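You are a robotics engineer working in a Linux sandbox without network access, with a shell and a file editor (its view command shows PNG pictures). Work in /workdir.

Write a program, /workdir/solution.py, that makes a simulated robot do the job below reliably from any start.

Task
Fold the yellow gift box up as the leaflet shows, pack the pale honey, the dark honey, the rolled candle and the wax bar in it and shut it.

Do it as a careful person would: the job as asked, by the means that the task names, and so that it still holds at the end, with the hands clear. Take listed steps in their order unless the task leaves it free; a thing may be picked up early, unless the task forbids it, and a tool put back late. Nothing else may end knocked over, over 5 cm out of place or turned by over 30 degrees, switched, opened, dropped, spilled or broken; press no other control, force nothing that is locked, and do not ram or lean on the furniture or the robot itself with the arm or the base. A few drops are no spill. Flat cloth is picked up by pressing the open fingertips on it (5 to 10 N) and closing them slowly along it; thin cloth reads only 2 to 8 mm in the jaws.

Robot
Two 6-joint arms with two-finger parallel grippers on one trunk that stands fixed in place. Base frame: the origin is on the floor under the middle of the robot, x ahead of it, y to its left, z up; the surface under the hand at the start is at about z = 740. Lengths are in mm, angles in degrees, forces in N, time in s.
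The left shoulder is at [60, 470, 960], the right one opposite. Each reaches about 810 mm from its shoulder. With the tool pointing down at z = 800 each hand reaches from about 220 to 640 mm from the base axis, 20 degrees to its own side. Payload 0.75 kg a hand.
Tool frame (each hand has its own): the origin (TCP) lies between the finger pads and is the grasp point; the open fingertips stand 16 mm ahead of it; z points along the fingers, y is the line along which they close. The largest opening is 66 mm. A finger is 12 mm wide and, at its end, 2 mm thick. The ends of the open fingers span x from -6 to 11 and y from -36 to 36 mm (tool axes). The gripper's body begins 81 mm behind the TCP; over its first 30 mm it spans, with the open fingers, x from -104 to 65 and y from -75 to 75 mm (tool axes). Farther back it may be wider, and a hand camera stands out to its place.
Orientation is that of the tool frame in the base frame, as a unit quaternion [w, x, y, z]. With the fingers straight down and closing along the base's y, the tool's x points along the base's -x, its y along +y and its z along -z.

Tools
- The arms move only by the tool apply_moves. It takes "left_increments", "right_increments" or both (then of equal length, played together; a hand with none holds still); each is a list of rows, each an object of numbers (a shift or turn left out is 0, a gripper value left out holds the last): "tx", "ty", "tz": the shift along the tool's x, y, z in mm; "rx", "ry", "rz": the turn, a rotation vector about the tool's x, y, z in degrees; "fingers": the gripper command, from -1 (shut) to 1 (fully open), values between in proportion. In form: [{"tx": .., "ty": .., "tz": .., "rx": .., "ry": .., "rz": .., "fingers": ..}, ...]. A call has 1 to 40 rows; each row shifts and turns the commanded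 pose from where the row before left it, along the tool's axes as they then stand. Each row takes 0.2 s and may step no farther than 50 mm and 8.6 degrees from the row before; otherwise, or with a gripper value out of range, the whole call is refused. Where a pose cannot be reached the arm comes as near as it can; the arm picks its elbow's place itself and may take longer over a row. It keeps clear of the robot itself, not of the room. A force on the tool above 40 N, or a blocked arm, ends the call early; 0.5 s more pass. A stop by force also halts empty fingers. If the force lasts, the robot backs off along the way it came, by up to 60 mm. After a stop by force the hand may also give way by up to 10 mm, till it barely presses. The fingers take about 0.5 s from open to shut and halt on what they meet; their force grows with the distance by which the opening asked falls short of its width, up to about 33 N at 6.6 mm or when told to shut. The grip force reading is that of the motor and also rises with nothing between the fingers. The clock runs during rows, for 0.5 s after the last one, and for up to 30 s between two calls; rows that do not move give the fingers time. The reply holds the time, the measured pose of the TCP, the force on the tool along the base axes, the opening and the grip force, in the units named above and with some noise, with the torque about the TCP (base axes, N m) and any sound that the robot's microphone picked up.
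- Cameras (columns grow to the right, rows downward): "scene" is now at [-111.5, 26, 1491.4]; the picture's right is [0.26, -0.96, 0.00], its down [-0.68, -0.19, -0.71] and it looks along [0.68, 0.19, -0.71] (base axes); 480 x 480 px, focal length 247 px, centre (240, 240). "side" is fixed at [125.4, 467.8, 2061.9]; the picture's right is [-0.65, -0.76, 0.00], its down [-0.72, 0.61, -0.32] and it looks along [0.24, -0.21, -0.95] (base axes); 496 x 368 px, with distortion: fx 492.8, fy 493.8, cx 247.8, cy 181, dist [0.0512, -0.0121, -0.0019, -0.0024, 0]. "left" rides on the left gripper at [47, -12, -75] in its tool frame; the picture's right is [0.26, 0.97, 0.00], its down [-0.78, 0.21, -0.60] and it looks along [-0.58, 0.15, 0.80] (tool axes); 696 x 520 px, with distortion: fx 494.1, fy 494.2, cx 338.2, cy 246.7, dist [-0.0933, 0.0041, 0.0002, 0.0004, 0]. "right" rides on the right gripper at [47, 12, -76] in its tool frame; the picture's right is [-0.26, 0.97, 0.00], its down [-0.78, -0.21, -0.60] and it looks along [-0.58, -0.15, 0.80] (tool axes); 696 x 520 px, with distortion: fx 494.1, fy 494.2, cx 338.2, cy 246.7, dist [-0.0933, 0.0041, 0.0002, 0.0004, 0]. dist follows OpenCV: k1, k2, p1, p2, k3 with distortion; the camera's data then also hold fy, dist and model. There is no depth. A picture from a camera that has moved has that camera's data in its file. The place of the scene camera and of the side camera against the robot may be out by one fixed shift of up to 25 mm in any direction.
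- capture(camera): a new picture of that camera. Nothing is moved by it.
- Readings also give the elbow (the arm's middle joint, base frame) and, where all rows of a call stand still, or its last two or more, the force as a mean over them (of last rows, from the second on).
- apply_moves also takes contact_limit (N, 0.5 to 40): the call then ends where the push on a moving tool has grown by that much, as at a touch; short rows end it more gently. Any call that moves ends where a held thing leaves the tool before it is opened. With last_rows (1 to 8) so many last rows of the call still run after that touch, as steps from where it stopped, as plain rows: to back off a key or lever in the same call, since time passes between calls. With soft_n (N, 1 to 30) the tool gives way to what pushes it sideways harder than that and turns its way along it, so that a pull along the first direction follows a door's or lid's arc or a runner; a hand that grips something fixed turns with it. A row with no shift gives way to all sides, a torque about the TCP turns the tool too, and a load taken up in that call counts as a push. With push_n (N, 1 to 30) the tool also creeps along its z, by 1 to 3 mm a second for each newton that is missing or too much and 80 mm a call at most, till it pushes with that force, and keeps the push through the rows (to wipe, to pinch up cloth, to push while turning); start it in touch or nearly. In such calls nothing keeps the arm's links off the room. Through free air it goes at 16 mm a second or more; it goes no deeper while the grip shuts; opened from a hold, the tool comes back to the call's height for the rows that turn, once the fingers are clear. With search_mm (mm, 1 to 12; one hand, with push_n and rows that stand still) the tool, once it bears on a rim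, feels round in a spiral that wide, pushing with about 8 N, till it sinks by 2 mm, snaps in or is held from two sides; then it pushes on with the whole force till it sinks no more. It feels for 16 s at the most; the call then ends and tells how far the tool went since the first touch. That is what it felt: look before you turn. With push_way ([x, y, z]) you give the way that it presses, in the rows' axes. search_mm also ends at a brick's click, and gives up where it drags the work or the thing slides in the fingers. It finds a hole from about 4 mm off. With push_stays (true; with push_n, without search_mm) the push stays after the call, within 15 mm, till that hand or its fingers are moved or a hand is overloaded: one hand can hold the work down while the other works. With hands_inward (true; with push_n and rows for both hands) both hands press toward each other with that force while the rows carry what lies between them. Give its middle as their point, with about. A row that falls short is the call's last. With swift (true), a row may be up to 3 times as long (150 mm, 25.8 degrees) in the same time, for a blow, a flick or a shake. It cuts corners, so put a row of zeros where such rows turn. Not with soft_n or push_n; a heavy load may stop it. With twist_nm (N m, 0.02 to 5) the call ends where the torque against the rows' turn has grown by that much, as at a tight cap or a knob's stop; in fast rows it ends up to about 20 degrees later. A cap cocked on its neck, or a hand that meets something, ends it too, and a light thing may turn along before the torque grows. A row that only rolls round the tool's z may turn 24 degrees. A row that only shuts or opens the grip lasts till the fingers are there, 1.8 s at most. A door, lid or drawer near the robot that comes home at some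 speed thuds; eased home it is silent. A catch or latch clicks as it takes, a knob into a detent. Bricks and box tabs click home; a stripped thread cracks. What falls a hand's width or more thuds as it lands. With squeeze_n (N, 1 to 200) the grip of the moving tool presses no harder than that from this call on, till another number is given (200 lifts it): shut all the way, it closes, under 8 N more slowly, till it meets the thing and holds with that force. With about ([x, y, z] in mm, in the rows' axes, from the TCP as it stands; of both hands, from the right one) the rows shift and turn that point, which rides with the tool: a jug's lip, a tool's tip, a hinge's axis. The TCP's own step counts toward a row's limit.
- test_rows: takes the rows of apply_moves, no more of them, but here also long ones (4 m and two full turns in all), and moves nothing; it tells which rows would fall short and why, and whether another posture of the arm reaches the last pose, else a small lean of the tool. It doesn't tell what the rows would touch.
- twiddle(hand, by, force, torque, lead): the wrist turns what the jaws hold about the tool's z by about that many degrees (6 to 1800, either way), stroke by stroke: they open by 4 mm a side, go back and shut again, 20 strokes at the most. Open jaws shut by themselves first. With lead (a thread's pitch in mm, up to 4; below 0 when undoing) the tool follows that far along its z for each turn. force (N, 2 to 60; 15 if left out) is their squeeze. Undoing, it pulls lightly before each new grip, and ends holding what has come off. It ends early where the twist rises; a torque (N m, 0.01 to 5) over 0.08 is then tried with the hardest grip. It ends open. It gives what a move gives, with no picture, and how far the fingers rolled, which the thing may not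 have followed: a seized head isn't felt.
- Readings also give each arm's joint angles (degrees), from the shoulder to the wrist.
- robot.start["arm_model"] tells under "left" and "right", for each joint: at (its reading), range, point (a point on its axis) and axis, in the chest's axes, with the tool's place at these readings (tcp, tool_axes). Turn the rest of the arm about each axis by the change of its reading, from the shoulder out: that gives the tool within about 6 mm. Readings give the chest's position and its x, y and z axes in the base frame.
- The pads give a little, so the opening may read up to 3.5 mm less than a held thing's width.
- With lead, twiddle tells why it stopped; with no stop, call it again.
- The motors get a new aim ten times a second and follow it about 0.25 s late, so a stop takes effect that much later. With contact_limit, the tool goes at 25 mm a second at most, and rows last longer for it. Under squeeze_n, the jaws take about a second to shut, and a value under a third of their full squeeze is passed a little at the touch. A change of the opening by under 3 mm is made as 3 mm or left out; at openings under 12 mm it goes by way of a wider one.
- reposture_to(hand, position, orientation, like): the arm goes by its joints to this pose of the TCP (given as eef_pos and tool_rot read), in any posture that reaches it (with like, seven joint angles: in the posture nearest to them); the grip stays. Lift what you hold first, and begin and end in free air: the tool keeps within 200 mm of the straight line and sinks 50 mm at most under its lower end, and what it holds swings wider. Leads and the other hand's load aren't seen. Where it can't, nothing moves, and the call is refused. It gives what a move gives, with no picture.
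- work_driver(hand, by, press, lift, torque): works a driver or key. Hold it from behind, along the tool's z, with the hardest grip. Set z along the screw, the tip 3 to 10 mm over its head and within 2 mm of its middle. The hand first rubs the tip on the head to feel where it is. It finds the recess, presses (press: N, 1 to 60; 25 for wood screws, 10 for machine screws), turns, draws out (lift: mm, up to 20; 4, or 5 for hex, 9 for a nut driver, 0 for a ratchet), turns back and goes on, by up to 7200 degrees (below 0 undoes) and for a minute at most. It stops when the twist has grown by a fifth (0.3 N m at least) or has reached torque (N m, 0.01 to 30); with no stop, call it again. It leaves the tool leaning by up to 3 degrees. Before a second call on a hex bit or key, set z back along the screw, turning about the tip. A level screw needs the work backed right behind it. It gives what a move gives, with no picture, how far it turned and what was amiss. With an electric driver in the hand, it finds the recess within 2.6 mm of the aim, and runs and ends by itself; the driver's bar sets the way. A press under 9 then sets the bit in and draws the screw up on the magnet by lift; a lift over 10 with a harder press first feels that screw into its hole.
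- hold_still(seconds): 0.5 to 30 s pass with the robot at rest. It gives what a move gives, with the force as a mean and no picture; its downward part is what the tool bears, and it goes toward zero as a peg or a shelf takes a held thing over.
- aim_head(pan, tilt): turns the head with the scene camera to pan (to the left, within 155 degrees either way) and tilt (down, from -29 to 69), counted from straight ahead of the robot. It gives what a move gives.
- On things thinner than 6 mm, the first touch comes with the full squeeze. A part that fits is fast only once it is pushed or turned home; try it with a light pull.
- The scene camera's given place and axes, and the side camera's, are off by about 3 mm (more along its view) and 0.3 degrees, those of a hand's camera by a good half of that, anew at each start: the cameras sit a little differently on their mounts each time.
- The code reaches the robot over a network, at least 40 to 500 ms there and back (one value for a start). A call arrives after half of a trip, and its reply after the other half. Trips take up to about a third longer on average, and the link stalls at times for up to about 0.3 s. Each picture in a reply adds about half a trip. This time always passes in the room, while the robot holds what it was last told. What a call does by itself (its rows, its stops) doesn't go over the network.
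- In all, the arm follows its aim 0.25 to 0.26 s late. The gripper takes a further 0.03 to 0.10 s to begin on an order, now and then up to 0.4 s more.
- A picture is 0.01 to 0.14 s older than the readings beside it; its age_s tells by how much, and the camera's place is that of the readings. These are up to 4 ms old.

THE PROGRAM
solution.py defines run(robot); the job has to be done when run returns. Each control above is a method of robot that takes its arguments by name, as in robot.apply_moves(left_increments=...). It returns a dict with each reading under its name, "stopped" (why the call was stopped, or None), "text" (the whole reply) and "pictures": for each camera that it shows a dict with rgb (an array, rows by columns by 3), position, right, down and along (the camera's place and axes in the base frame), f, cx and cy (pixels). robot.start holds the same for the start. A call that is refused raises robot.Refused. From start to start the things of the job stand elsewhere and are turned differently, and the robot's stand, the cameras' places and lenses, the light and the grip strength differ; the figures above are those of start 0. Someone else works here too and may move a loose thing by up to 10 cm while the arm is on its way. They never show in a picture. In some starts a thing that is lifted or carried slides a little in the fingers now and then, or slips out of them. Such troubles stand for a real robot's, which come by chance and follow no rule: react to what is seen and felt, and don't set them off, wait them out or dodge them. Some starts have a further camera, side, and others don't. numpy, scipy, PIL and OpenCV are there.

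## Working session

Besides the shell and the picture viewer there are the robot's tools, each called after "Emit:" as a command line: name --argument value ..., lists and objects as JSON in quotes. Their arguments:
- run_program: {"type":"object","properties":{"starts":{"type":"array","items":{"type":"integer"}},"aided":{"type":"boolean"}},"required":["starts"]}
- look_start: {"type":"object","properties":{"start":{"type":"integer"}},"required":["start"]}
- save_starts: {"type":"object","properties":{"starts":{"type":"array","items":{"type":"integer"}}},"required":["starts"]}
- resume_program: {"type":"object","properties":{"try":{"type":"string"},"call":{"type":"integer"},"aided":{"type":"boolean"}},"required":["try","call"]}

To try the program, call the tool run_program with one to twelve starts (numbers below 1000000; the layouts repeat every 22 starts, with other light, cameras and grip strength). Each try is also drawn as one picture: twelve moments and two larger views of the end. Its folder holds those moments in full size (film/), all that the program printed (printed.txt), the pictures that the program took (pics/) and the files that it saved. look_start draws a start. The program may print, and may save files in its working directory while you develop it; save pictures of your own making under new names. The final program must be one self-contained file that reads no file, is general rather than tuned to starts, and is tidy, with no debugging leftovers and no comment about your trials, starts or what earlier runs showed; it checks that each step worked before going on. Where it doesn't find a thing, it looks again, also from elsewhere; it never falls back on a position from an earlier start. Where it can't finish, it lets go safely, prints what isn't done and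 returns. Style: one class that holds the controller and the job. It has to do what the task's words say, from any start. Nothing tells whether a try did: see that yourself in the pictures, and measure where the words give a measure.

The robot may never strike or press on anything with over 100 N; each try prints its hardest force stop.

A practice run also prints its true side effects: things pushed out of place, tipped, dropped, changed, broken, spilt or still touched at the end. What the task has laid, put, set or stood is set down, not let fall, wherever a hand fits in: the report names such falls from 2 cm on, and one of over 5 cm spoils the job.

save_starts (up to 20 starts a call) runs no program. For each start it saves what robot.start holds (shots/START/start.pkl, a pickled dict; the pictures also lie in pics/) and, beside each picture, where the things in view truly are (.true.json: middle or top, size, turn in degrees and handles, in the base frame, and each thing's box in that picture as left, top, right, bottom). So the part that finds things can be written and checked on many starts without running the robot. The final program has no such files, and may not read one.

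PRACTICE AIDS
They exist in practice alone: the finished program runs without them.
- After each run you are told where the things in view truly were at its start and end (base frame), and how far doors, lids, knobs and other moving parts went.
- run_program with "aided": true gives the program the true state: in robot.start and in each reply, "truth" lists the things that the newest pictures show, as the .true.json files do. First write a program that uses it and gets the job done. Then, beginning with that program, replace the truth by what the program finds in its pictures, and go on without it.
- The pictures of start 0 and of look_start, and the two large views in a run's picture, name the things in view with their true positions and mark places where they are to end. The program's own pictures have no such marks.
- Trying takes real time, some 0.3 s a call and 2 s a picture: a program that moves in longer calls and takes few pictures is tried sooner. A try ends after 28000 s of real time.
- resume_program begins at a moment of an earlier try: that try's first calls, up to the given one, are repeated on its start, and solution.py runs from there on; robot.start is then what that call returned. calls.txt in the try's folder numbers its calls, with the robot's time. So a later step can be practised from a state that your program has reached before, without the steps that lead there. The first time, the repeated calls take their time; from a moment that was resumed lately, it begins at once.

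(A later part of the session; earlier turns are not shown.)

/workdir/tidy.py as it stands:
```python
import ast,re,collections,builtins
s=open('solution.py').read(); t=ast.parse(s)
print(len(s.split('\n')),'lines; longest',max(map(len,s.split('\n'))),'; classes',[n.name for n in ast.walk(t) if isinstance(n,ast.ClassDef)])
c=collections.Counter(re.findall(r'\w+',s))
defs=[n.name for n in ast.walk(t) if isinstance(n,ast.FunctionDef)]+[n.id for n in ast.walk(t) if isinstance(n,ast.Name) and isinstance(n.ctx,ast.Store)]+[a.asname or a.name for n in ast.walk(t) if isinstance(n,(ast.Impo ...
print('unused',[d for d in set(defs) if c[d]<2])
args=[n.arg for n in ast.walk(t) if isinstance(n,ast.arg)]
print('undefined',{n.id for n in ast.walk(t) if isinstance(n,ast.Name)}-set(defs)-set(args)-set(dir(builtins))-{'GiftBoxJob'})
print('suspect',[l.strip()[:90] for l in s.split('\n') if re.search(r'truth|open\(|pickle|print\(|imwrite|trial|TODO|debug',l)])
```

```bash
cd /workdir; cp final_129.py solution.py; ./keep 130; ./sm 130; for s in 152 150; do echo == $s; ./lg 130 $s 340 600 | grep -A8 EARLY | grep -vE "LOOK|^#|GOODS|STILL" | cut -c1-75; done
```

```text
== 130_start150: #500 END t=1210 396
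FAIL pack ('dark honey',) test stop
FAIL pack ('wax bar',) test stop
== 130_start152: #470 END t=1092 570
FAIL pack ('dark honey',) test stop
FAIL pack ('wax bar',) test stop
== 130_start153: #503 END t=1184 534
FAIL pack ('pale honey',) test stop
FAIL pack ('wax bar',) test stop
== 152
EARLY 0 False
365 lands [28 -40 38] e [-0.7 1.9 -0.5] F [0 -2 3] w 37.8 box[-9 -1 1]-1/0 
366 lands [28 -40 29] e [-0.7 -0.9 -1.2] F [-2 4 2] w 37.8 box[-9 -1 1]-1/0
367 settle [28 -40 29] e [0.1 0.6 -0.4] F [3 -6 -7] w 37.6 box[-9 -1 1]-1/0
368 set_down [28 -40 23] e [-0.2 1.4 -0.3] F [-4 3 4] w 37.6 box[-9 -1 1]-1
369 grip [28 -40 23] e [0.2 1.1 -0.4] F [-4 3 4] w 45.8 box[-11 -3 1]1/0 
370 set_down [28 -40 98] e [1.9 -1.5 -1. ] F [-1 0 -6] w 45.8 box[-11 -3 1]
--
EARLY 8 True
385 lands [28 11 30] e [-0.5 0.3 -1.2] F [-1 2 2] w 37.2 box[-9 -1 1]-0/0 
386 lands [28 11 21] e [1.2 -0.3 -1.1] F [-5 3 7] w 37.2 box[-9 -1 1]-0/0 
387 settle [28 11 21] e [1. -0. -1.3] F [4 -3 -6] w 37.2 box[-9 -1 1]-0/0 
388 settle [28 11 21] e [-2.2 0.3 -1.1] F [5 -3 -7] w 37.2 box[-9 -1 1]-0/0
389 set_down [28 11 15] e [3.2 -1.2 4.7] F [-9 6 17] w 37.2 box[-9 -1 1]-0/
390 grip [28 11 15] e [2.3 -0.1 0.3] F [-3 2 4] w 45.2 box[-9 -1 1]-1/0 
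FAIL pack ('dark honey',) test stop
--
EARLY 19 False
409 lands [-166 -320 13] e [0.5 2.4 2.2] F [-8 -7 8] w 31.0 box[-9 0 1]-1/0
410 lands [-166 -320 4] e [3.1 4. 11. ] F [-8 -6 11] w 31.0 box[-10 0 1]-0/
411 grip [-166 -320 4] e [1.7 4.3 2.9] F [-1 0 4] w 39.0 box[-9 0 1]-1/0 
412 set_down [-166 -320 73] e [1.2 -0.9 -1. ] F [0 0 -4] w 39.0 box[-9 0 1]
420 take [-164 -322 17] e [1.1 0.7 0.5] F [0 7 4] w 65.9 box[-9 -1 1]-1/0 
421 settle [-164 -322 17] e [0.7 -0.1 -0.6] F [0 7 3] w 65.9 box[-9 -1 1]-1
--
EARLY 0 False
425 lands [-5 -15 35] e [-1.3 -0.7 -0.9] F [-1 -2 2] w 31.0 box[-9 -1 1]-1/
426 lands [-5 -15 26] e [-1. 0.9 -0.8] F [-1 -3 3] w 31.0 box[-9 -1 1]-1/0 
427 settle [-5 -15 26] e [1.5 -0.1 0.1] F [-3 5 2] w 31.0 box[-9 -1 1]-1/0 
428 settle [-5 -15 26] e [-0.1 0.7 -0.8] F [4 -6 -5] w 31.0 box[-9 -1 1]-1/
429 set_down [-5 -15 20] e [-1. 2.1 -1.3] F [1 -2 3] w 31.0 box[-9 -1 1]-1/
430 grip [-5 -15 20] e [-1.5 1.5 -1.8] F [-1 -2 3] w 39.0 box[-9 -1 1]-1/0 
431 set_down [-5 -15 95] e [2.2 1.4 -0.8] F [0 0 -6] w 39.0 box[-9 -1 1]-1/
--
EARLY 14 False
446 lands [-124 -232 7] e [0.9 -0.3 0.6] F [-4 5 4] w 25.3 box[-9 -1 1]-1/0
447 lands [-124 -232 -2] e [1.6 -3.1 7.6] F [-5 12 20] w 25.3 box[-9 -1 1]-
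448 grip [-124 -232 -2] e [3.4 -4.6 7.6] F [-4 10 16] w 33.8 box[-9 -1 1]-1
449 set_down [-124 -232 67] e [-0.9 -1.5 0.3] F [1 -3 -6] w 33.2 box[-9 -1 
457 take [-122 -234 6] e [-0.3 -0.7 -0.7] F [-2 6 4] w 65.9 box[-9 -1 1]-1/
458 grip [-122 -234 6] e [0. -3.4 -1. ] F [0 2 3] w 25.3 box[-9 -1 1]-1/0 
--
EARLY 0 True
461 lands [3 48 24] e [-3.2 0.2 -0.4] F [0 -1 5] w 25.3 box[-9 0 1]-0/0 
462 lands [3 48 15] e [-0.7 0.3 -0.3] F [-4 1 4] w 25.3 box[-10 2 1]-1/0 
463 set_down [3 48 9] e [0.1 1.2 0.2] F [-4 2 4] w 25.3 box[-9 2 1]-2/0 
464 grip [3 48 9] e [1.6 1.6 -0.1] F [-2 2 4] w 33.2 box[-12 6 1]-3/0 
FAIL pack ('wax bar',) test stop
PLACE packing [379.6 427.4 24.5] -> [379.6 427.4 24.5] [27.6 27.6]
== 150
EARLY 0 False
371 lands [28 -40 38] e [-0.8 0.4 -3.3] F [1 -1 1] w 38.4 box[10 8 1]1/0 
372 lands [28 -40 29] e [-1. 0.7 -3. ] F [-1 1 3] w 38.4 box[10 8 1]1/0 
373 settle [28 -40 29] e [0.2 0.2 -0. ] F [4 -3 -6] w 38.4 box[10 8 1]1/0 
374 set_down [28 -40 23] e [1.1 -2. 2.5] F [-6 6 6] w 38.4 box[10 7 1]2/0 
375 grip [28 -40 23] e [0.2 -1.2 -0.6] F [-4 4 4] w 46.4 box[7 2 1]4/0 
376 set_down [28 -40 98] e [1.8 -0.5 2.2] F [-1 0 -5] w 46.4 box[7 2 1]4/0 
--
EARLY 8 True
391 lands [-195 -233 27] e [-4.2 0.3 -8.2] F [-2 -2 2] w 37.4 box[10 8 1]1/
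392 lands [-195 -233 18] e [-1.4 1.1 -2.9] F [1 2 4] w 37.4 box[10 8 1]1/0 
393 settle [-195 -233 18] e [-1.3 -0.3 -1.7] F [6 8 -6] w 37.4 box[10 8 1]1
394 settle [-195 -233 18] e [-0. -1.2 -0.7] F [0 -1 -6] w 37.4 box[10 8 1]1
395 set_down [-195 -233 12] e [-0.1 3.5 2.8] F [-2 -1 6] w 37.4 box[10 8 1]
396 grip [-195 -233 12] e [-0.4 3.2 0.1] F [0 0 3] w 45.4 box[10 8 1]1/0 
FAIL pack ('dark honey',) test stop
--
EARLY 19 False
414 lands [28 11 19] e [2.3 -3.3 3.4] F [-6 5 8] w 37.2 box[10 7 1]1/0 
415 lands [28 11 10] e [5.9 -4.7 11.8] F [-11 7 21] w 37.2 box[10 7 1]1/0 
416 grip [28 11 10] e [2.4 -3.6 -0.6] F [-1 1 4] w 45.1 box[14 7 1]1/0 fw=9
417 set_down [28 11 79] e [2.8 -2.3 2.1] F [0 -1 -4] w 45.1 box[14 7 1]1/0 
--
EARLY 0 False
431 lands [-199 -232 32] e [-0.3 -0.6 -2.3] F [0 0 3] w 30.9 box[10 8 1]1/0
432 lands [-199 -232 23] e [-1.1 0.4 -2.4] F [0 0 3] w 30.9 box[10 8 1]1/0 
433 settle [-199 -232 23] e [1.3 -1.6 -2.5] F [3 3 -4] w 30.9 box[10 8 1]1/
434 settle [-199 -232 23] e [0.7 -0.7 -1. ] F [3 2 -6] w 30.9 box[10 8 1]1/
435 set_down [-199 -232 17] e [0.6 1.9 3.3] F [-3 -4 8] w 30.9 box[10 8 1]1
436 grip [-199 -232 17] e [-2.3 -0.2 -5.9] F [-6 -9 2] w 38.9 box[10 8 1]1/
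437 set_down [-199 -232 92] e [1.3 -0.2 1.3] F [-1 -1 -4] w 38.9 box[10 8 1
--
EARLY 14 False
451 lands [-5 -15 21] e [-0.1 1.9 -2.4] F [-1 0 2] w 30.9 box[10 8 1]1/0 
452 lands [-5 -15 12] e [1.6 -0.9 3.6] F [-6 6 9] w 30.9 box[10 8 1]1/0 
453 settle [-5 -15 12] e [3.1 -2.2 3.5] F [-1 1 14] w 30.9 box[10 8 1]1/0 
454 settle [-5 -15 12] e [2.9 -2.2 3.1] F [1 1 15] w 30.9 box[10 8 1]1/0 
455 set_down [-5 -15 6] e [3.5 -2.4 7.8] F [-4 4 18] w 31.1 box[10 8 1]1/0 
456 grip [-5 -15 6] e [1.5 -0.7 0. ] F [0 3 7] w 39.3 box[10 7 1]1/0 
457 set_down [-5 -15 81] e [0.9 -2.8 -0.8] F [0 -1 -5] w 38.9 box[10 7 1]1/
--
EARLY 0 True
471 lands [-227 -249 21] e [-0.5 0.8 -1.8] F [-8 -8 2] w 43.3 box[9 7 1]1/0
472 lands [-227 -249 12] e [0.9 -0.4 -2.7] F [2 3 2] w 43.3 box[9 7 1]1/0 
473 settle [-227 -249 12] e [-0.1 -0.9 -1.7] F [7 10 -6] w 43.3 box[9 7 1]1
474 settle [-227 -249 12] e [-0.6 -0.2 0.2] F [-2 -1 -4] w 43.3 box[9 7 1]1
475 set_down [-227 -249 6] e [0.8 0.7 2.4] F [-2 -1 8] w 43.3 box[9 7 1]1/0
476 grip [-227 -249 6] e [0.6 -0.1 -2.1] F [-3 -2 9] w 51.4 box[9 7 1]1/0 
FAIL pack ('wax bar',) test stop
--
EARLY 8 False
495 lands [3 48 16] e [-1.1 0.4 0.2] F [0 -1 3] w 25.2 box[10 7 1]1/0 
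496 lands [3 48 7] e [0.6 -0.3 4.9] F [-7 3 12] w 25.2 box[10 7 1]1/0 
497 grip [3 48 7] e [-0.2 0.7 -0.6] F [-1 0 4] w 33.4 box[8 12 1]-1/0 
498 set_down [3 48 76] e [1.5 0.9 0.9] F [0 1 -6] w 33.4 box[8 12 1]-1/0 
```

```bash
cd /workdir && cat src/[0-9]*.py > solution.py && python3 tidy.py; cp solution.py final_131.py; rm -rf src_131; cp -r src src_131; diff final_129.py solution.py
```

```text
1940 lines; longest 128 ; classes ['GiftBoxJob']
unused ['__init__']
undefined {'trouble', 'refusal'}
suspect ['print(f"Stopped, because {trouble}. Not done: {\', \'.join(part for part, _, _ in plan)}.")']
1727a1728,1733
>     def lands(self, pose, step):
>         """Lowers the hand to a pose, and tells whether what it holds has come to bear on the way."""
>         self.go(pose, step=step)
>         short = (self.reached() - self.aimed())[2, 3]
>         return short > 2 and short + self.load > 13
> 
1729,1731c1735,1738
<         self.go(shift(z=6) @ pose)
<         self.settle()
<         self.go(pose, step=3)
---
>         """A thing that has slid in the fingers lands early, and is let go there."""
>         if not any(self.lands(shift(z=height) @ pose, height) for height in (15, 6)):
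>             self.settle()
>             self.go(pose, step=3)
1877c1884
<                 if arm.took and self.width > 15:
---
>                 if arm.took and arm.fingers == -1 and self.width > 15:
```

Emit:
run_program --starts '[159,160,161,162,163,164,165,166,167,168,174]'

```text
start 159: the program ran to its end; ended at 1247 s after 576 calls; force stops 0; side effects: none; picture: runs/131_start159/film.png
truly, at the start (base frame, mm): yellow gift box middle [293.0, 275.0, 741.0], turned -77.0 degrees; pale honey middle [395.0, -36.0, 767.0], turned -20.0 degrees; yellow gift box inside top [296.0, 276.0, 743.0], turned -77.0 degrees; dark honey middle [470.0, -64.0, 767.0], turned -20.0 degrees; rolled candle middle [360.0, -130.0, 765.0], turned -20.0 degrees; wax bar middle [435.0, -158.0, 758.0], turned 70.0 degrees; honey gift fittings board middle [415.0, -97.0, 744.0], turned -20.0 degrees; yellow gift box back wall middle [378.0, 295.0, 741.0], turned to -0.0 degrees (shut 90.0, open 0.0); yellow gift box right back ear middle [403.0, 182.0, 741.0], turned to 0.0 degrees (shut 90.0, open 0.0); yellow gift box lid middle [463.0, 314.0, 741.0], turned to -0.0 degrees (shut 90.0, open 0.0); yellow gift box right outer wall middle [321.0, 153.0, 741.0], turned to -0.0 degrees (shut 90.0, open 0.0); yellow gift box right inner wall middle [336.0, 86.0, 741.0], turned to 0.0 degrees (shut 90.0, open 0.0); yellow gift box right lid wing middle [487.0, 212.0, 741.0], turned to 0.0 degrees (shut 90.0, open 0.0); yellow gift box left back ear middle [351.0, 406.0, 741.0], turned to 0.0 degrees (shut 90.0, open 0.0); yellow gift box right wall top middle [329.0, 119.0, 741.0], turned to 0.0 degrees (shut 90.0, open 0.0); yellow gift box front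 wall middle [207.0, 255.0, 741.0], turned to 0.0 degrees (shut 90.0, open 0.0)
truly, at the end (base frame, mm): yellow gift box middle [458.0, 258.0, 741.0], turned -62.0 degrees; pale honey middle [499.0, 230.0, 762.0], turned 89.0 degrees; dark honey middle [475.0, 276.0, 762.0], turned 59.0 degrees; rolled candle middle [453.0, 236.0, 760.0], turned 66.0 degrees; wax bar middle [435.0, 296.0, 753.0], turned -151.0 degrees; yellow gift box left wall top middle [416.0, 338.0, 805.0], turned to 87.9 degrees (shut 90.0, open 0.0); yellow gift box lid middle [458.0, 259.0, 803.0], turned to 90.2 degrees (shut 90.0, open 0.0); yellow gift box left lid wing middle [420.0, 331.0, 780.0], turned to 91.1 degrees (shut 90.0, open 0.0); yellow gift box left front ear middle [388.0, 323.0, 772.0], turned to 89.5 degrees (shut 90.0, open 0.0); yellow gift box left inner wall middle [417.0, 335.0, 774.0], turned to 91.4 degrees (shut 90.0, open 0.0); yellow gift box left outer wall middle [414.0, 341.0, 773.0], turned to 89.6 degrees (shut 90.0, open 0.0); yellow gift box tuck flap middle [410.0, 233.0, 774.0], turned to 89.5 degrees (shut 90.0, open 0.0); yellow gift box front wall middle [407.0, 232.0, 773.0], turned to 89.2 degrees (shut 90.0, open 0.0); yellow gift box left back ear middle [443.0, 352.0, 771.0], turned to 89.5 degrees (shut 90.0, open 0.0); yellow gift box right wall top middle [500.0, 179.0, 805.0], turned to 89.9 degrees (shut 90.0, open 0.0); yellow gift box back wall middle [507.0, 284.0, 773.0], turned to 91.2 degrees (shut 90.0, open 0.0)
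truly, parts that move: yellow gift box back wall turns from 90 (shut) to 0 (open) degrees: -0 at the start, -0 to 148.3 on the way, 91.2 at the end; yellow gift box right back ear turns from 90 (shut) to 0 (open) degrees: 0 at the start, -13.1 to 137.2 on the way, 89.5 at the end; yellow gift box lid turns from 90 (shut) to 0 (open) degrees: -0 at the start, -8.5 to 90.2 on the way, 90.2 at the end; yellow gift box right outer wall turns from 90 (shut) to 0 (open) degrees: -0 at the start, -0 to 90.4 on the way, 89.6 at the end; yellow gift box right inner wall turns from 90 (shut) to 0 (open) degrees: 0 at the start, 0 to 98.7 on the way, 89.5 at the end; yellow gift box right lid wing turns from 90 (shut) to 0 (open) degrees: 0 at the start, 0 to 157.6 on the way, 90.1 at the end; yellow gift box left back ear turns from 90 (shut) to 0 (open) degrees: 0 at the start, -27.8 to 138.4 on the way, 89.5 at the end; yellow gift box right wall top turns from 90 (shut) to 0 (open) degrees: 0 at the start, 0 to 99.7 on the way, 89.9 at the end

start 160: the program ran to its end; ended at 1170 s after 518 calls; force stops 0; side effects: none; picture: runs/131_start160/film.png
truly, at the start (base frame, mm): yellow gift box middle [331.0, 348.0, 741.0], turned -90.0 degrees; pale honey middle [558.0, -2.0, 767.0], turned -149.0 degrees; yellow gift box inside top [335.0, 348.0, 743.0], turned -90.0 degrees; dark honey middle [490.0, -44.0, 767.0], turned -149.0 degrees; rolled candle middle [506.0, 83.0, 765.0], turned -149.0 degrees; wax bar middle [438.0, 41.0, 758.0], turned -59.0 degrees; yellow gift box back wall middle [420.0, 348.0, 741.0], turned to -0.0 degrees (shut 90.0, open 0.0); yellow gift box right back ear middle [418.0, 233.0, 741.0], turned to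 0.0 degrees (shut 90.0, open 0.0); yellow gift box right outer wall middle [331.0, 223.0, 741.0], turned to -0.0 degrees (shut 90.0, open 0.0); yellow gift box lid middle [506.0, 348.0, 741.0], turned to -0.0 degrees (shut 90.0, open 0.0); yellow gift box front wall middle [244.0, 348.0, 741.0], turned to 0.0 degrees (shut 90.0, open 0.0); yellow gift box right wall top middle [331.0, 188.0, 741.0], turned to 0.0 degrees (shut 90.0, open 0.0); yellow gift box left back ear middle [418.0, 463.0, 741.0], turned to 0.0 degrees (shut 90.0, open 0.0); yellow gift box right lid wing middle [506.0, 242.0, 741.0], turned to 0.0 degrees (shut 90.0, open 0.0); yellow gift box left outer wall middle [332.0, 473.0, 741.0], turned to -0.0 degrees (shut 90.0, open 0.0); yellow gift box right front ear middle [245.0, 233.0, 741.0], turned to -0.0 degrees (shut 90.0, open 0.0)
truly, at the end (base frame, mm): yellow gift box middle [443.0, 263.0, 741.0], turned -59.0 degrees; pale honey middle [486.0, 234.0, 762.0], turned -71.0 degrees; yellow gift box inside top [447.0, 265.0, 743.0], turned -59.0 degrees; dark honey middle [459.0, 283.0, 762.0], turned -68.0 degrees; rolled candle middle [443.0, 245.0, 760.0], turned -69.0 degrees; wax bar middle [424.0, 302.0, 753.0], turned 32.0 degrees; yellow gift box left wall top middle [397.0, 341.0, 805.0], turned to 87.5 degrees (shut 90.0, open 0.0); yellow gift box lid middle [444.0, 263.0, 802.0], turned to 91.2 degrees (shut 90.0, open 0.0); yellow gift box left front ear middle [370.0, 324.0, 772.0], turned to 89.5 degrees (shut 90.0, open 0.0); yellow gift box left lid wing middle [402.0, 333.0, 779.0], turned to 91.6 degrees (shut 90.0, open 0.0); yellow gift box left inner wall middle [399.0, 337.0, 774.0], turned to 91.8 degrees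 (shut 90.0, open 0.0); yellow gift box left outer wall middle [395.0, 343.0, 773.0], turned to 89.6 degrees (shut 90.0, open 0.0); yellow gift box front wall middle [395.0, 234.0, 773.0], turned to 89.2 degrees (shut 90.0, open 0.0); yellow gift box left back ear middle [424.0, 356.0, 771.0], turned to 89.5 degrees (shut 90.0, open 0.0); yellow gift box tuck flap middle [397.0, 235.0, 772.0], turned to 88.4 degrees (shut 90.0, open 0.0); yellow gift box right wall top middle [490.0, 186.0, 805.0], turned to 89.4 degrees (shut 90.0, open 0.0)
truly, parts that move: yellow gift box back wall turns from 90 (shut) to 0 (open) degrees: -0 at the start, -0 to 148.2 on the way, 91.2 at the end; yellow gift box right back ear turns from 90 (shut) to 0 (open) degrees: 0 at the start, -12.9 to 168.4 on the way, 89.5 at the end; yellow gift box right outer wall turns from 90 (shut) to 0 (open) degrees: -0 at the start, -0 to 90.4 on the way, 89.6 at the end; yellow gift box lid turns from 90 (shut) to 0 (open) degrees: -0 at the start, -10.3 to 91.2 on the way, 91.2 at the end; yellow gift box front wall turns from 90 (shut) to 0 (open) degrees: 0 at the start, -0.5 to 147.6 on the way, 89.2 at the end; yellow gift box right wall top turns from 90 (shut) to 0 (open) degrees: 0 at the start, 0 to 99.2 on the way, 89.4 at the end; yellow gift box left back ear turns from 90 (shut) to 0 (open) degrees: 0 at the start, -27.8 to 147.1 on the way, 89.5 at the end; yellow gift box right lid wing turns from 90 (shut) to 0 (open) degrees: 0 at the start, 0 to 158.7 on the way, 91.3 at the end

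start 161: the program ran to its end; ended at 1331 s after 562 calls; force stops 0; side effects: none; picture: runs/131_start161/film.png
truly, at the start (base frame, mm): yellow gift box middle [424.0, 284.0, 741.0], turned -112.0 degrees; pale honey middle [380.0, -136.0, 767.0], turned 44.0 degrees; yellow gift box inside top [428.0, 283.0, 743.0], turned -112.0 degrees; dark honey middle [437.0, -80.0, 767.0], turned 44.0 degrees; rolled candle middle [449.0, -208.0, 765.0], turned 44.0 degrees; wax bar middle [507.0, -152.0, 758.0], turned 134.0 degrees; yellow gift box right outer wall middle [378.0, 168.0, 741.0], turned to -0.0 degrees (shut 90.0, open 0.0); yellow gift box right front ear middle [301.0, 209.0, 741.0], turned to -0.0 degrees (shut 90.0, open 0.0); yellow gift box right wall top middle [365.0, 136.0, 741.0], turned to 0.0 degrees (shut 90.0, open 0.0); yellow gift box front wall middle [343.0, 317.0, 741.0], turned to 0.0 degrees (shut 90.0, open 0.0); yellow gift box right inner wall middle [352.0, 104.0, 741.0], turned to 0.0 degrees (shut 90.0, open 0.0); yellow gift box right back ear middle [462.0, 145.0, 741.0], turned to 0.0 degrees (shut 90.0, open 0.0); yellow gift box back wall middle [506.0, 251.0, 741.0], turned to -0.0 degrees (shut 90.0, open 0.0); yellow gift box right lid wing middle [547.0, 121.0, 741.0], turned to 0.0 degrees (shut 90.0, open 0.0); yellow gift box left front ear middle [386.0, 423.0, 741.0], turned to -0.0 degrees (shut 90.0, open 0.0); yellow gift box left outer wall middle [471.0, 400.0, 741.0], turned to -0.0 degrees (shut 90.0, open 0.0)
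truly, at the end (base frame, mm): yellow gift box middle [439.0, 269.0, 741.0], turned -60.0 degrees; pale honey middle [487.0, 248.0, 762.0], turned 134.0 degrees; yellow gift box inside top [443.0, 271.0, 743.0], turned -60.0 degrees; dark honey middle [455.0, 288.0, 762.0], turned 129.0 degrees; rolled candle middle [437.0, 248.0, 760.0], turned 145.0 degrees; wax bar middle [417.0, 308.0, 753.0], turned -149.0 degrees; yellow gift box left wall top middle [394.0, 347.0, 805.0], turned to 88.1 degrees (shut 90.0, open 0.0); yellow gift box lid middle [440.0, 269.0, 803.0], turned to 90.6 degrees (shut 90.0, open 0.0); yellow gift box left lid wing middle [399.0, 340.0, 780.0], turned to 91.6 degrees (shut 90.0, open 0.0); yellow gift box left front ear middle [366.0, 331.0, 772.0], turned to 89.5 degrees (shut 90.0, open 0.0); yellow gift box left inner wall middle [396.0, 344.0, 774.0], turned to 91.3 degrees (shut 90.0, open 0.0); yellow gift box left outer wall middle [392.0, 350.0, 773.0], turned to 89.6 degrees (shut 90.0, open 0.0); yellow gift box tuck flap middle [393.0, 242.0, 773.0], turned to 89.0 degrees (shut 90.0, open 0.0); yellow gift box front wall middle [390.0, 240.0, 773.0], turned to 89.2 degrees (shut 90.0, open 0.0); yellow gift box left back ear middle [420.0, 363.0, 771.0], turned to 89.5 degrees (shut 90.0, open 0.0); yellow gift box right wall top middle [485.0, 192.0, 804.0], turned to 90.6 degrees (shut 90.0, open 0.0)
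truly, parts that move: yellow gift box right outer wall turns from 90 (shut) to 0 (open) degrees: -0 at the start, -0 to 90.4 on the way, 89.6 at the end; yellow gift box right front ear turns from 90 (shut) to 0 (open) degrees: -0 at the start, -12.8 to 156.2 on the way, 89.5 at the end; yellow gift box right wall top turns from 90 (shut) to 0 (open) degrees: 0 at the start, 0 to 99.7 on the way, 90.6 at the end; yellow gift box front wall turns from 90 (shut) to 0 (open) degrees: 0 at the start, -0.3 to 148.3 on the way, 89.2 at the end; yellow gift box right inner wall turns from 90 (shut) to 0 (open) degrees: 0 at the start, 0 to 99.5 on the way, 88.8 at the end; yellow gift box right back ear turns from 90 (shut) to 0 (open) degrees: 0 at the start, -13 to 140.6 on the way, 89.5 at the end; yellow gift box back wall turns from 90 (shut) to 0 (open) degrees: -0 at the start, -0 to 148 on the way, 91.2 at the end; yellow gift box right lid wing turns from 90 (shut) to 0 (open) degrees: 0 at the start, 0 to 160.2 on the way, 92 at the end

start 162: the program ran to its end; ended at 1249 s after 592 calls; force stops 0; side effects: none; picture: runs/131_start162/film.png
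truly, at the start (base frame, mm): yellow gift box middle [294.0, 208.0, 741.0], turned -104.0 degrees; pale honey middle [323.0, -226.0, 767.0], turned 141.0 degrees; yellow gift box inside top [298.0, 207.0, 743.0], turned -104.0 degrees; dark honey middle [261.0, -176.0, 767.0], turned 141.0 degrees; rolled candle middle [386.0, -149.0, 765.0], turned 141.0 degrees; wax bar middle [324.0, -98.0, 758.0], turned -129.0 degrees; honey gift fittings board middle [324.0, -162.0, 744.0], turned 141.0 degrees; yellow gift box right back ear middle [351.0, 76.0, 741.0], turned to 0.0 degrees (shut 90.0, open 0.0); yellow gift box back wall middle [379.0, 187.0, 741.0], turned to -0.0 degrees (shut 90.0, open 0.0); yellow gift box right outer wall middle [264.0, 87.0, 741.0], turned to -0.0 degrees (shut 90.0, open 0.0); yellow gift box right wall top middle [256.0, 53.0, 741.0], turned to 0.0 degrees (shut 90.0, open 0.0); yellow gift box right lid wing middle [439.0, 65.0, 741.0], turned to 0.0 degrees (shut 90.0, open 0.0); yellow gift box right inner wall middle [248.0, 20.0, 741.0], turned to 0.0 degrees (shut 90.0, open 0.0); yellow gift box lid middle [463.0, 167.0, 741.0], turned to -0.0 degrees (shut 90.0, open 0.0); yellow gift box right front ear middle [182.0, 117.0, 741.0], turned to -0.0 degrees (shut 90.0, open 0.0); yellow gift box front wall middle [208.0, 229.0, 741.0], turned to 0.0 degrees (shut 90.0, open 0.0)
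truly, at the end (base frame, mm): yellow gift box middle [449.0, 262.0, 741.0], turned -61.0 degrees; pale honey middle [492.0, 236.0, 762.0], turned 52.0 degrees; yellow gift box inside top [453.0, 264.0, 743.0], turned -61.0 degrees; dark honey middle [465.0, 282.0, 762.0], turned 84.0 degrees; rolled candle middle [447.0, 239.0, 760.0], turned 123.0 degrees; wax bar middle [425.0, 301.0, 753.0], turned -150.0 degrees; yellow gift box left wall top middle [405.0, 340.0, 805.0], turned to 89.0 degrees (shut 90.0, open 0.0); yellow gift box lid middle [449.0, 262.0, 802.0], turned to 91.3 degrees (shut 90.0, open 0.0); yellow gift box left front ear middle [377.0, 325.0, 772.0], turned to 89.5 degrees (shut 90.0, open 0.0); yellow gift box left lid wing middle [410.0, 333.0, 779.0], turned to 91.9 degrees (shut 90.0, open 0.0); yellow gift box left inner wall middle [407.0, 337.0, 774.0], turned to 90.4 degrees (shut 90.0, open 0.0); yellow gift box left outer wall middle [404.0, 343.0, 773.0], turned to 89.6 degrees (shut 90.0, open 0.0); yellow gift box front wall middle [399.0, 234.0, 773.0], turned to 89.3 degrees (shut 90.0, open 0.0); yellow gift box tuck flap middle [402.0, 235.0, 772.0], turned to 88.3 degrees (shut 90.0, open 0.0); yellow gift box left back ear middle [432.0, 355.0, 771.0], turned to 89.5 degrees (shut 90.0, open 0.0); yellow gift box right wall top middle [493.0, 183.0, 805.0], turned to 89.0 degrees (shut 90.0, open 0.0)
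truly, parts that move: yellow gift box right back ear turns from 90 (shut) to 0 (open) degrees: 0 at the start, -10.5 to 156.8 on the way, 89.5 at the end; yellow gift box back wall turns from 90 (shut) to 0 (open) degrees: -0 at the start, -0 to 146.5 on the way, 91.2 at the end; yellow gift box right outer wall turns from 90 (shut) to 0 (open) degrees: -0 at the start, -0 to 90.4 on the way, 89.6 at the end; yellow gift box right wall top turns from 90 (shut) to 0 (open) degrees: 0 at the start, 0 to 99.7 on the way, 89 at the end; yellow gift box right lid wing turns from 90 (shut) to 0 (open) degrees: 0 at the start, 0 to 158.8 on the way, 90.2 at the end; yellow gift box right inner wall turns from 90 (shut) to 0 (open) degrees: 0 at the start, 0 to 106.6 on the way, 90.3 at the end; yellow gift box lid turns from 90 (shut) to 0 (open) degrees: -0 at the start, -8.8 to 91.3 on the way, 91.3 at the end; yellow gift box right front ear turns from 90 (shut) to 0 (open) degrees: -0 at the start, -9 to 151.5 on the way, 89.5 at the end

start 163: the program ran to its end; ended at 1487 s after 614 calls; force stops 0; side effects: none; picture: runs/131_start163/film.png
truly, at the start (base frame, mm): yellow gift box middle [430.0, 183.0, 741.0], turned -51.0 degrees; pale honey middle [467.0, -192.0, 767.0], turned 167.0 degrees; yellow gift box inside top [433.0, 186.0, 743.0], turned -51.0 degrees; dark honey middle [389.0, -175.0, 767.0], turned 167.0 degrees; rolled candle middle [489.0, -94.0, 765.0], turned 167.0 degrees; wax bar middle [411.0, -77.0, 758.0], turned -103.0 degrees; yellow gift box front wall middle [361.0, 129.0, 741.0], turned to 0.0 degrees (shut 90.0, open 0.0); yellow gift box left front ear middle [290.0, 219.0, 741.0], turned to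 -0.0 degrees (shut 90.0, open 0.0); yellow gift box right front ear middle [434.0, 40.0, 741.0], turned to -0.0 degrees (shut 90.0, open 0.0); yellow gift box left outer wall middle [352.0, 281.0, 741.0], turned to -0.0 degrees (shut 90.0, open 0.0); yellow gift box right outer wall middle [508.0, 86.0, 741.0], turned to -0.0 degrees (shut 90.0, open 0.0); yellow gift box left wall top middle [330.0, 308.0, 741.0], turned to 0.0 degrees (shut 90.0, open 0.0); yellow gift box back wall middle [499.0, 238.0, 741.0], turned to -0.0 degrees (shut 90.0, open 0.0); yellow gift box right wall top middle [530.0, 59.0, 741.0], turned to 0.0 degrees (shut 90.0, open 0.0); yellow gift box left inner wall middle [309.0, 335.0, 741.0], turned to 0.0 degrees (shut 90.0, open 0.0); yellow gift box left back ear middle [426.0, 327.0, 741.0], turned to 0.0 degrees (shut 90.0, open 0.0)
truly, at the end (base frame, mm): yellow gift box middle [461.0, 261.0, 741.0], turned -63.0 degrees; pale honey middle [502.0, 225.0, 762.0], turned -98.0 degrees; yellow gift box inside top [464.0, 263.0, 743.0], turned -63.0 degrees; dark honey middle [479.0, 276.0, 762.0], turned -54.0 degrees; rolled candle middle [461.0, 235.0, 760.0], turned -109.0 degrees; wax bar middle [440.0, 302.0, 753.0], turned 28.0 degrees; yellow gift box left wall top middle [420.0, 342.0, 805.0], turned to 87.9 degrees (shut 90.0, open 0.0); yellow gift box lid middle [461.0, 261.0, 803.0], turned to 90.0 degrees (shut 90.0, open 0.0); yellow gift box left lid wing middle [424.0, 334.0, 780.0], turned to 91.6 degrees (shut 90.0, open 0.0); yellow gift box left front ear middle [392.0, 327.0, 772.0], turned to 89.5 degrees (shut 90.0, open 0.0); yellow gift box left inner wall middle [422.0, 338.0, 774.0], turned to 91.5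 degrees (shut 90.0, open 0.0); yellow gift box left outer wall middle [418.0, 345.0, 773.0], turned to 89.6 degrees (shut 90.0, open 0.0); yellow gift box tuck flap middle [412.0, 237.0, 774.0], turned to 89.6 degrees (shut 90.0, open 0.0); yellow gift box front wall middle [410.0, 236.0, 773.0], turned to 89.2 degrees (shut 90.0, open 0.0); yellow gift box left back ear middle [448.0, 356.0, 771.0], turned to 89.5 degrees (shut 90.0, open 0.0); yellow gift box right wall top middle [501.0, 181.0, 804.0], turned to 90.6 degrees (shut 90.0, open 0.0)
truly, parts that move: yellow gift box front wall turns from 90 (shut) to 0 (open) degrees: 0 at the start, -0.2 to 146.1 on the way, 89.2 at the end; yellow gift box left front ear turns from 90 (shut) to 0 (open) degrees: -0 at the start, -21.2 to 156.3 on the way, 89.5 at the end; yellow gift box right front ear turns from 90 (shut) to 0 (open) degrees: -0 at the start, -9.5 to 155.4 on the way, 89.5 at the end; yellow gift box left outer wall turns from 90 (shut) to 0 (open) degrees: -0 at the start, -0 to 90.4 on the way, 89.6 at the end; yellow gift box right outer wall turns from 90 (shut) to 0 (open) degrees: -0 at the start, -0 to 90.4 on the way, 89.6 at the end; yellow gift box left wall top turns from 90 (shut) to 0 (open) degrees: 0 at the start, -0.1 to 98.1 on the way, 87.9 at the end; yellow gift box back wall turns from 90 (shut) to 0 (open) degrees: -0 at the start, -0.1 to 146.7 on the way, 91.2 at the end; yellow gift box right wall top turns from 90 (shut) to 0 (open) degrees: 0 at the start, 0 to 99.7 on the way, 90.6 at the end

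start 164: the program ran to its end; ended at 1499 s after 671 calls; force stops 0; side effects: none; picture: runs/131_start164/film.png
truly, at the start (base frame, mm): yellow gift box middle [414.0, 263.0, 741.0], turned -83.0 degrees; pale honey middle [378.0, -225.0, 767.0], turned 167.0 degrees; yellow gift box inside top [418.0, 264.0, 743.0], turned -83.0 degrees; dark honey middle [300.0, -207.0, 767.0], turned 167.0 degrees; rolled candle middle [401.0, -128.0, 765.0], turned 167.0 degrees; wax bar middle [323.0, -110.0, 758.0], turned -103.0 degrees; honey gift fittings board middle [350.0, -168.0, 744.0], turned 167.0 degrees; yellow gift box right front ear middle [342.0, 138.0, 741.0], turned to -0.0 degrees (shut 90.0, open 0.0); yellow gift box right outer wall middle [429.0, 139.0, 741.0], turned to -0.0 degrees (shut 90.0, open 0.0); yellow gift box right wall top middle [434.0, 105.0, 741.0], turned to 0.0 degrees (shut 90.0, open 0.0); yellow gift box front wall middle [327.0, 252.0, 741.0], turned to 0.0 degrees (shut 90.0, open 0.0); yellow gift box right inner wall middle [438.0, 71.0, 741.0], turned to 0.0 degrees (shut 90.0, open 0.0); yellow gift box right back ear middle [514.0, 160.0, 741.0], turned to 0.0 degrees (shut 90.0, open 0.0); yellow gift box back wall middle [501.0, 274.0, 741.0], turned to -0.0 degrees (shut 90.0, open 0.0); yellow gift box left front ear middle [313.0, 366.0, 741.0], turned to -0.0 degrees (shut 90.0, open 0.0); yellow gift box left outer wall middle [398.0, 387.0, 741.0], turned to -0.0 degrees (shut 90.0, open 0.0)
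truly, at the end (base frame, mm): yellow gift box middle [456.0, 261.0, 741.0], turned -63.0 degrees; pale honey middle [497.0, 234.0, 762.0], turned 60.0 degrees; yellow gift box inside top [460.0, 263.0, 743.0], turned -63.0 degrees; dark honey middle [473.0, 281.0, 762.0], turned 59.0 degrees; rolled candle middle [451.0, 243.0, 760.0], turned -34.0 degrees; wax bar middle [433.0, 300.0, 753.0], turned 28.0 degrees; yellow gift box left wall top middle [415.0, 341.0, 805.0], turned to 89.7 degrees (shut 90.0, open 0.0); yellow gift box lid middle [456.0, 261.0, 804.0], turned to 89.2 degrees (shut 90.0, open 0.0); yellow gift box left lid wing middle [419.0, 333.0, 781.0], turned to 91.4 degrees (shut 90.0, open 0.0); yellow gift box left front ear middle [386.0, 326.0, 772.0], turned to 89.5 degrees (shut 90.0, open 0.0); yellow gift box left outer wall middle [413.0, 344.0, 773.0], turned to 89.6 degrees (shut 90.0, open 0.0); yellow gift box left inner wall middle [416.0, 337.0, 774.0], turned to 89.7 degrees (shut 90.0, open 0.0); yellow gift box tuck flap middle [408.0, 236.0, 776.0], turned to 90.4 degrees (shut 90.0, open 0.0); yellow gift box front wall middle [406.0, 234.0, 773.0], turned to 89.2 degrees (shut 90.0, open 0.0); yellow gift box left back ear middle [442.0, 355.0, 771.0], turned to 89.5 degrees (shut 90.0, open 0.0); yellow gift box right wall top middle [498.0, 181.0, 805.0], turned to 88.2 degrees (shut 90.0, open 0.0)
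truly, parts that move: yellow gift box right front ear turns from 90 (shut) to 0 (open) degrees: -0 at the start, -10 to 148.7 on the way, 89.5 at the end; yellow gift box right outer wall turns from 90 (shut) to 0 (open) degrees: -0 at the start, -0 to 90.4 on the way, 89.6 at the end; yellow gift box right wall top turns from 90 (shut) to 0 (open) degrees: 0 at the start, 0 to 99.5 on the way, 88.2 at the end; yellow gift box front wall turns from 90 (shut) to 0 (open) degrees: 0 at the start, -0.2 to 146.5 on the way, 89.2 at the end; yellow gift box right inner wall turns from 90 (shut) to 0 (open) degrees: 0 at the start, 0 to 108.6 on the way, 91.1 at the end; yellow gift box right back ear turns from 90 (shut) to 0 (open) degrees: 0 at the start, -9.8 to 163.4 on the way, 89.5 at the end; yellow gift box back wall turns from 90 (shut) to 0 (open) degrees: -0 at the start, -0 to 146 on the way, 91.2 at the end; yellow gift box left front ear turns from 90 (shut) to 0 (open) degrees: -0 at the start, -22.3 to 148.9 on the way, 89.5 at the end

start 165: the program ran to its end; ended at 1347 s after 587 calls; force stops 0; side effects: none; picture: runs/131_start165/film.png
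truly, at the start (base frame, mm): yellow gift box middle [353.0, 105.0, 741.0], turned -113.0 degrees; pale honey middle [261.0, -206.0, 767.0], turned 21.0 degrees; yellow gift box inside top [357.0, 103.0, 743.0], turned -113.0 degrees; dark honey middle [335.0, -177.0, 767.0], turned 21.0 degrees; rolled candle middle [297.0, -299.0, 765.0], turned 21.0 degrees; wax bar middle [372.0, -270.0, 758.0], turned 111.0 degrees; yellow gift box right outer wall middle [305.0, -10.0, 741.0], turned to -0.0 degrees (shut 90.0, open 0.0); yellow gift box right back ear middle [389.0, -34.0, 741.0], turned to 0.0 degrees (shut 90.0, open 0.0); yellow gift box back wall middle [434.0, 71.0, 741.0], turned to -0.0 degrees (shut 90.0, open 0.0); yellow gift box right wall top middle [292.0, -43.0, 741.0], turned to 0.0 degrees (shut 90.0, open 0.0); yellow gift box right front ear middle [229.0, 32.0, 741.0], turned to -0.0 degrees (shut 90.0, open 0.0); yellow gift box front wall middle [272.0, 139.0, 741.0], turned to 0.0 degrees (shut 90.0, open 0.0); yellow gift box right inner wall middle [278.0, -74.0, 741.0], turned to 0.0 degrees (shut 90.0, open 0.0); yellow gift box right lid wing middle [474.0, -59.0, 741.0], turned to 0.0 degrees (shut 90.0, open 0.0); yellow gift box lid middle [514.0, 38.0, 741.0], turned to -0.0 degrees (shut 90.0, open 0.0); honey gift fittings board middle [316.0, -238.0, 744.0], turned 21.0 degrees
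truly, at the end (base frame, mm): yellow gift box middle [438.0, 267.0, 741.0], turned -58.0 degrees; pale honey middle [483.0, 242.0, 762.0], turned 29.0 degrees; yellow gift box inside top [442.0, 269.0, 743.0], turned -58.0 degrees; dark honey middle [454.0, 285.0, 762.0], turned -145.0 degrees; rolled candle middle [435.0, 244.0, 760.0], turned 42.0 degrees; wax bar middle [413.0, 303.0, 753.0], turned -148.0 degrees; yellow gift box left wall top middle [391.0, 343.0, 805.0], turned to 88.7 degrees (shut 90.0, open 0.0); yellow gift box lid middle [439.0, 267.0, 804.0], turned to 89.6 degrees (shut 90.0, open 0.0); yellow gift box left lid wing middle [396.0, 336.0, 781.0], turned to 91.3 degrees (shut 90.0, open 0.0); yellow gift box left front ear middle [364.0, 327.0, 772.0], turned to 89.5 degrees (shut 90.0, open 0.0); yellow gift box left outer wall middle [389.0, 346.0, 773.0], turned to 89.6 degrees (shut 90.0, open 0.0); yellow gift box left inner wall middle [393.0, 340.0, 774.0], turned to 90.7 degrees (shut 90.0, open 0.0); yellow gift box tuck flap middle [392.0, 238.0, 775.0], turned to 90.0 degrees (shut 90.0, open 0.0); yellow gift box left back ear middle [417.0, 360.0, 771.0], turned to 89.5 degrees (shut 90.0, open 0.0); yellow gift box front wall middle [390.0, 237.0, 773.0], turned to 89.2 degrees (shut 90.0, open 0.0); yellow gift box right wall top middle [486.0, 190.0, 804.0], turned to 91.1 degrees (shut 90.0, open 0.0)
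truly, parts that move: yellow gift box right outer wall turns from 90 (shut) to 0 (open) degrees: -0 at the start, -0 to 90.4 on the way, 89.6 at the end; yellow gift box right back ear turns from 90 (shut) to 0 (open) degrees: 0 at the start, -12.8 to 139.6 on the way, 89.5 at the end; yellow gift box back wall turns from 90 (shut) to 0 (open) degrees: -0 at the start, -0 to 147.7 on the way, 91.2 at the end; yellow gift box right wall top turns from 90 (shut) to 0 (open) degrees: 0 at the start, 0 to 99.4 on the way, 91.1 at the end; yellow gift box right front ear turns from 90 (shut) to 0 (open) degrees: -0 at the start, -11.2 to 158.8 on the way, 89.5 at the end; yellow gift box front wall turns from 90 (shut) to 0 (open) degrees: 0 at the start, 0 to 147.2 on the way, 89.2 at the end; yellow gift box right inner wall turns from 90 (shut) to 0 (open) degrees: 0 at the start, 0 to 99.7 on the way, 88.2 at the end; yellow gift box right lid wing turns from 90 (shut) to 0 (open) degrees: 0 at the start, -0.2 to 159 on the way, 91.2 at the end

start 166: the program ran to its end; ended at 1257 s after 594 calls; force stops 0; side effects: none; picture: runs/131_start166/film.png
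truly, at the start (base frame, mm): yellow gift box middle [378.0, 288.0, 741.0], turned -119.0 degrees; pale honey middle [481.0, -50.0, 767.0], turned -45.0 degrees; yellow gift box inside top [381.0, 286.0, 743.0], turned -119.0 degrees; dark honey middle [538.0, -107.0, 767.0], turned -45.0 degrees; rolled candle middle [410.0, -120.0, 765.0], turned -45.0 degrees; wax bar middle [466.0, -177.0, 758.0], turned 45.0 degrees; honey gift fittings board middle [474.0, -113.0, 744.0], turned -45.0 degrees; yellow gift box right outer wall middle [317.0, 179.0, 741.0], turned to -0.0 degrees (shut 90.0, open 0.0); yellow gift box right back ear middle [398.0, 146.0, 741.0], turned to 0.0 degrees (shut 90.0, open 0.0); yellow gift box right wall top middle [300.0, 149.0, 741.0], turned to 0.0 degrees (shut 90.0, open 0.0); yellow gift box back wall middle [455.0, 246.0, 741.0], turned to -0.0 degrees (shut 90.0, open 0.0); yellow gift box right inner wall middle [283.0, 119.0, 741.0], turned to 0.0 degrees (shut 90.0, open 0.0); yellow gift box right front ear middle [246.0, 230.0, 741.0], turned to -0.0 degrees (shut 90.0, open 0.0); yellow gift box right lid wing middle [479.0, 112.0, 741.0], turned to 0.0 degrees (shut 90.0, open 0.0); yellow gift box front wall middle [301.0, 331.0, 741.0], turned to 0.0 degrees (shut 90.0, open 0.0); yellow gift box lid middle [530.0, 204.0, 741.0], turned to -0.0 degrees (shut 90.0, open 0.0)
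truly, at the end (base frame, mm): yellow gift box middle [454.0, 261.0, 741.0], turned -64.0 degrees; pale honey middle [493.0, 232.0, 762.0], turned 34.0 degrees; yellow gift box inside top [457.0, 263.0, 743.0], turned -64.0 degrees; dark honey middle [472.0, 281.0, 762.0], turned 71.0 degrees; rolled candle middle [447.0, 239.0, 760.0], turned -21.0 degrees; wax bar middle [435.0, 302.0, 753.0], turned -153.0 degrees; yellow gift box left wall top middle [414.0, 342.0, 805.0], turned to 87.5 degrees (shut 90.0, open 0.0); yellow gift box lid middle [454.0, 262.0, 803.0], turned to 90.1 degrees (shut 90.0, open 0.0); yellow gift box left lid wing middle [418.0, 335.0, 780.0], turned to 90.9 degrees (shut 90.0, open 0.0); yellow gift box left front ear middle [385.0, 328.0, 772.0], turned to 89.5 degrees (shut 90.0, open 0.0); yellow gift box left inner wall middle [416.0, 339.0, 774.0], turned to 91.9 degrees (shut 90.0, open 0.0); yellow gift box left outer wall middle [412.0, 345.0, 773.0], turned to 89.6 degrees (shut 90.0, open 0.0); yellow gift box tuck flap middle [405.0, 238.0, 774.0], turned to 89.5 degrees (shut 90.0, open 0.0); yellow gift box front wall middle [403.0, 236.0, 773.0], turned to 89.2 degrees (shut 90.0, open 0.0); yellow gift box left back ear middle [442.0, 356.0, 771.0], turned to 89.5 degrees (shut 90.0, open 0.0); yellow gift box right wall top middle [494.0, 181.0, 805.0], turned to 89.4 degrees (shut 90.0, open 0.0)
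truly, parts that move: yellow gift box right outer wall turns from 90 (shut) to 0 (open) degrees: -0 at the start, -0 to 90.4 on the way, 89.6 at the end; yellow gift box right back ear turns from 90 (shut) to 0 (open) degrees: 0 at the start, -13.8 to 141.2 on the way, 89.5 at the end; yellow gift box right wall top turns from 90 (shut) to 0 (open) degrees: 0 at the start, 0 to 99.7 on the way, 89.4 at the end; yellow gift box back wall turns from 90 (shut) to 0 (open) degrees: -0 at the start, -0 to 148.6 on the way, 91.2 at the end; yellow gift box right inner wall turns from 90 (shut) to 0 (open) degrees: 0 at the start, 0 to 102.8 on the way, 89.9 at the end; yellow gift box right front ear turns from 90 (shut) to 0 (open) degrees: -0 at the start, -11.9 to 155.6 on the way, 89.5 at the end; yellow gift box right lid wing turns from 90 (shut) to 0 (open) degrees: 0 at the start, 0 to 158.7 on the way, 90.6 at the end; yellow gift box front wall turns from 90 (shut) to 0 (open) degrees: 0 at the start, 0 to 147.7 on the way, 89.2 at the end

start 167: the program ran to its end; ended at 1082 s after 507 calls; force stops 0; side effects: none; picture: runs/131_start167/film.png
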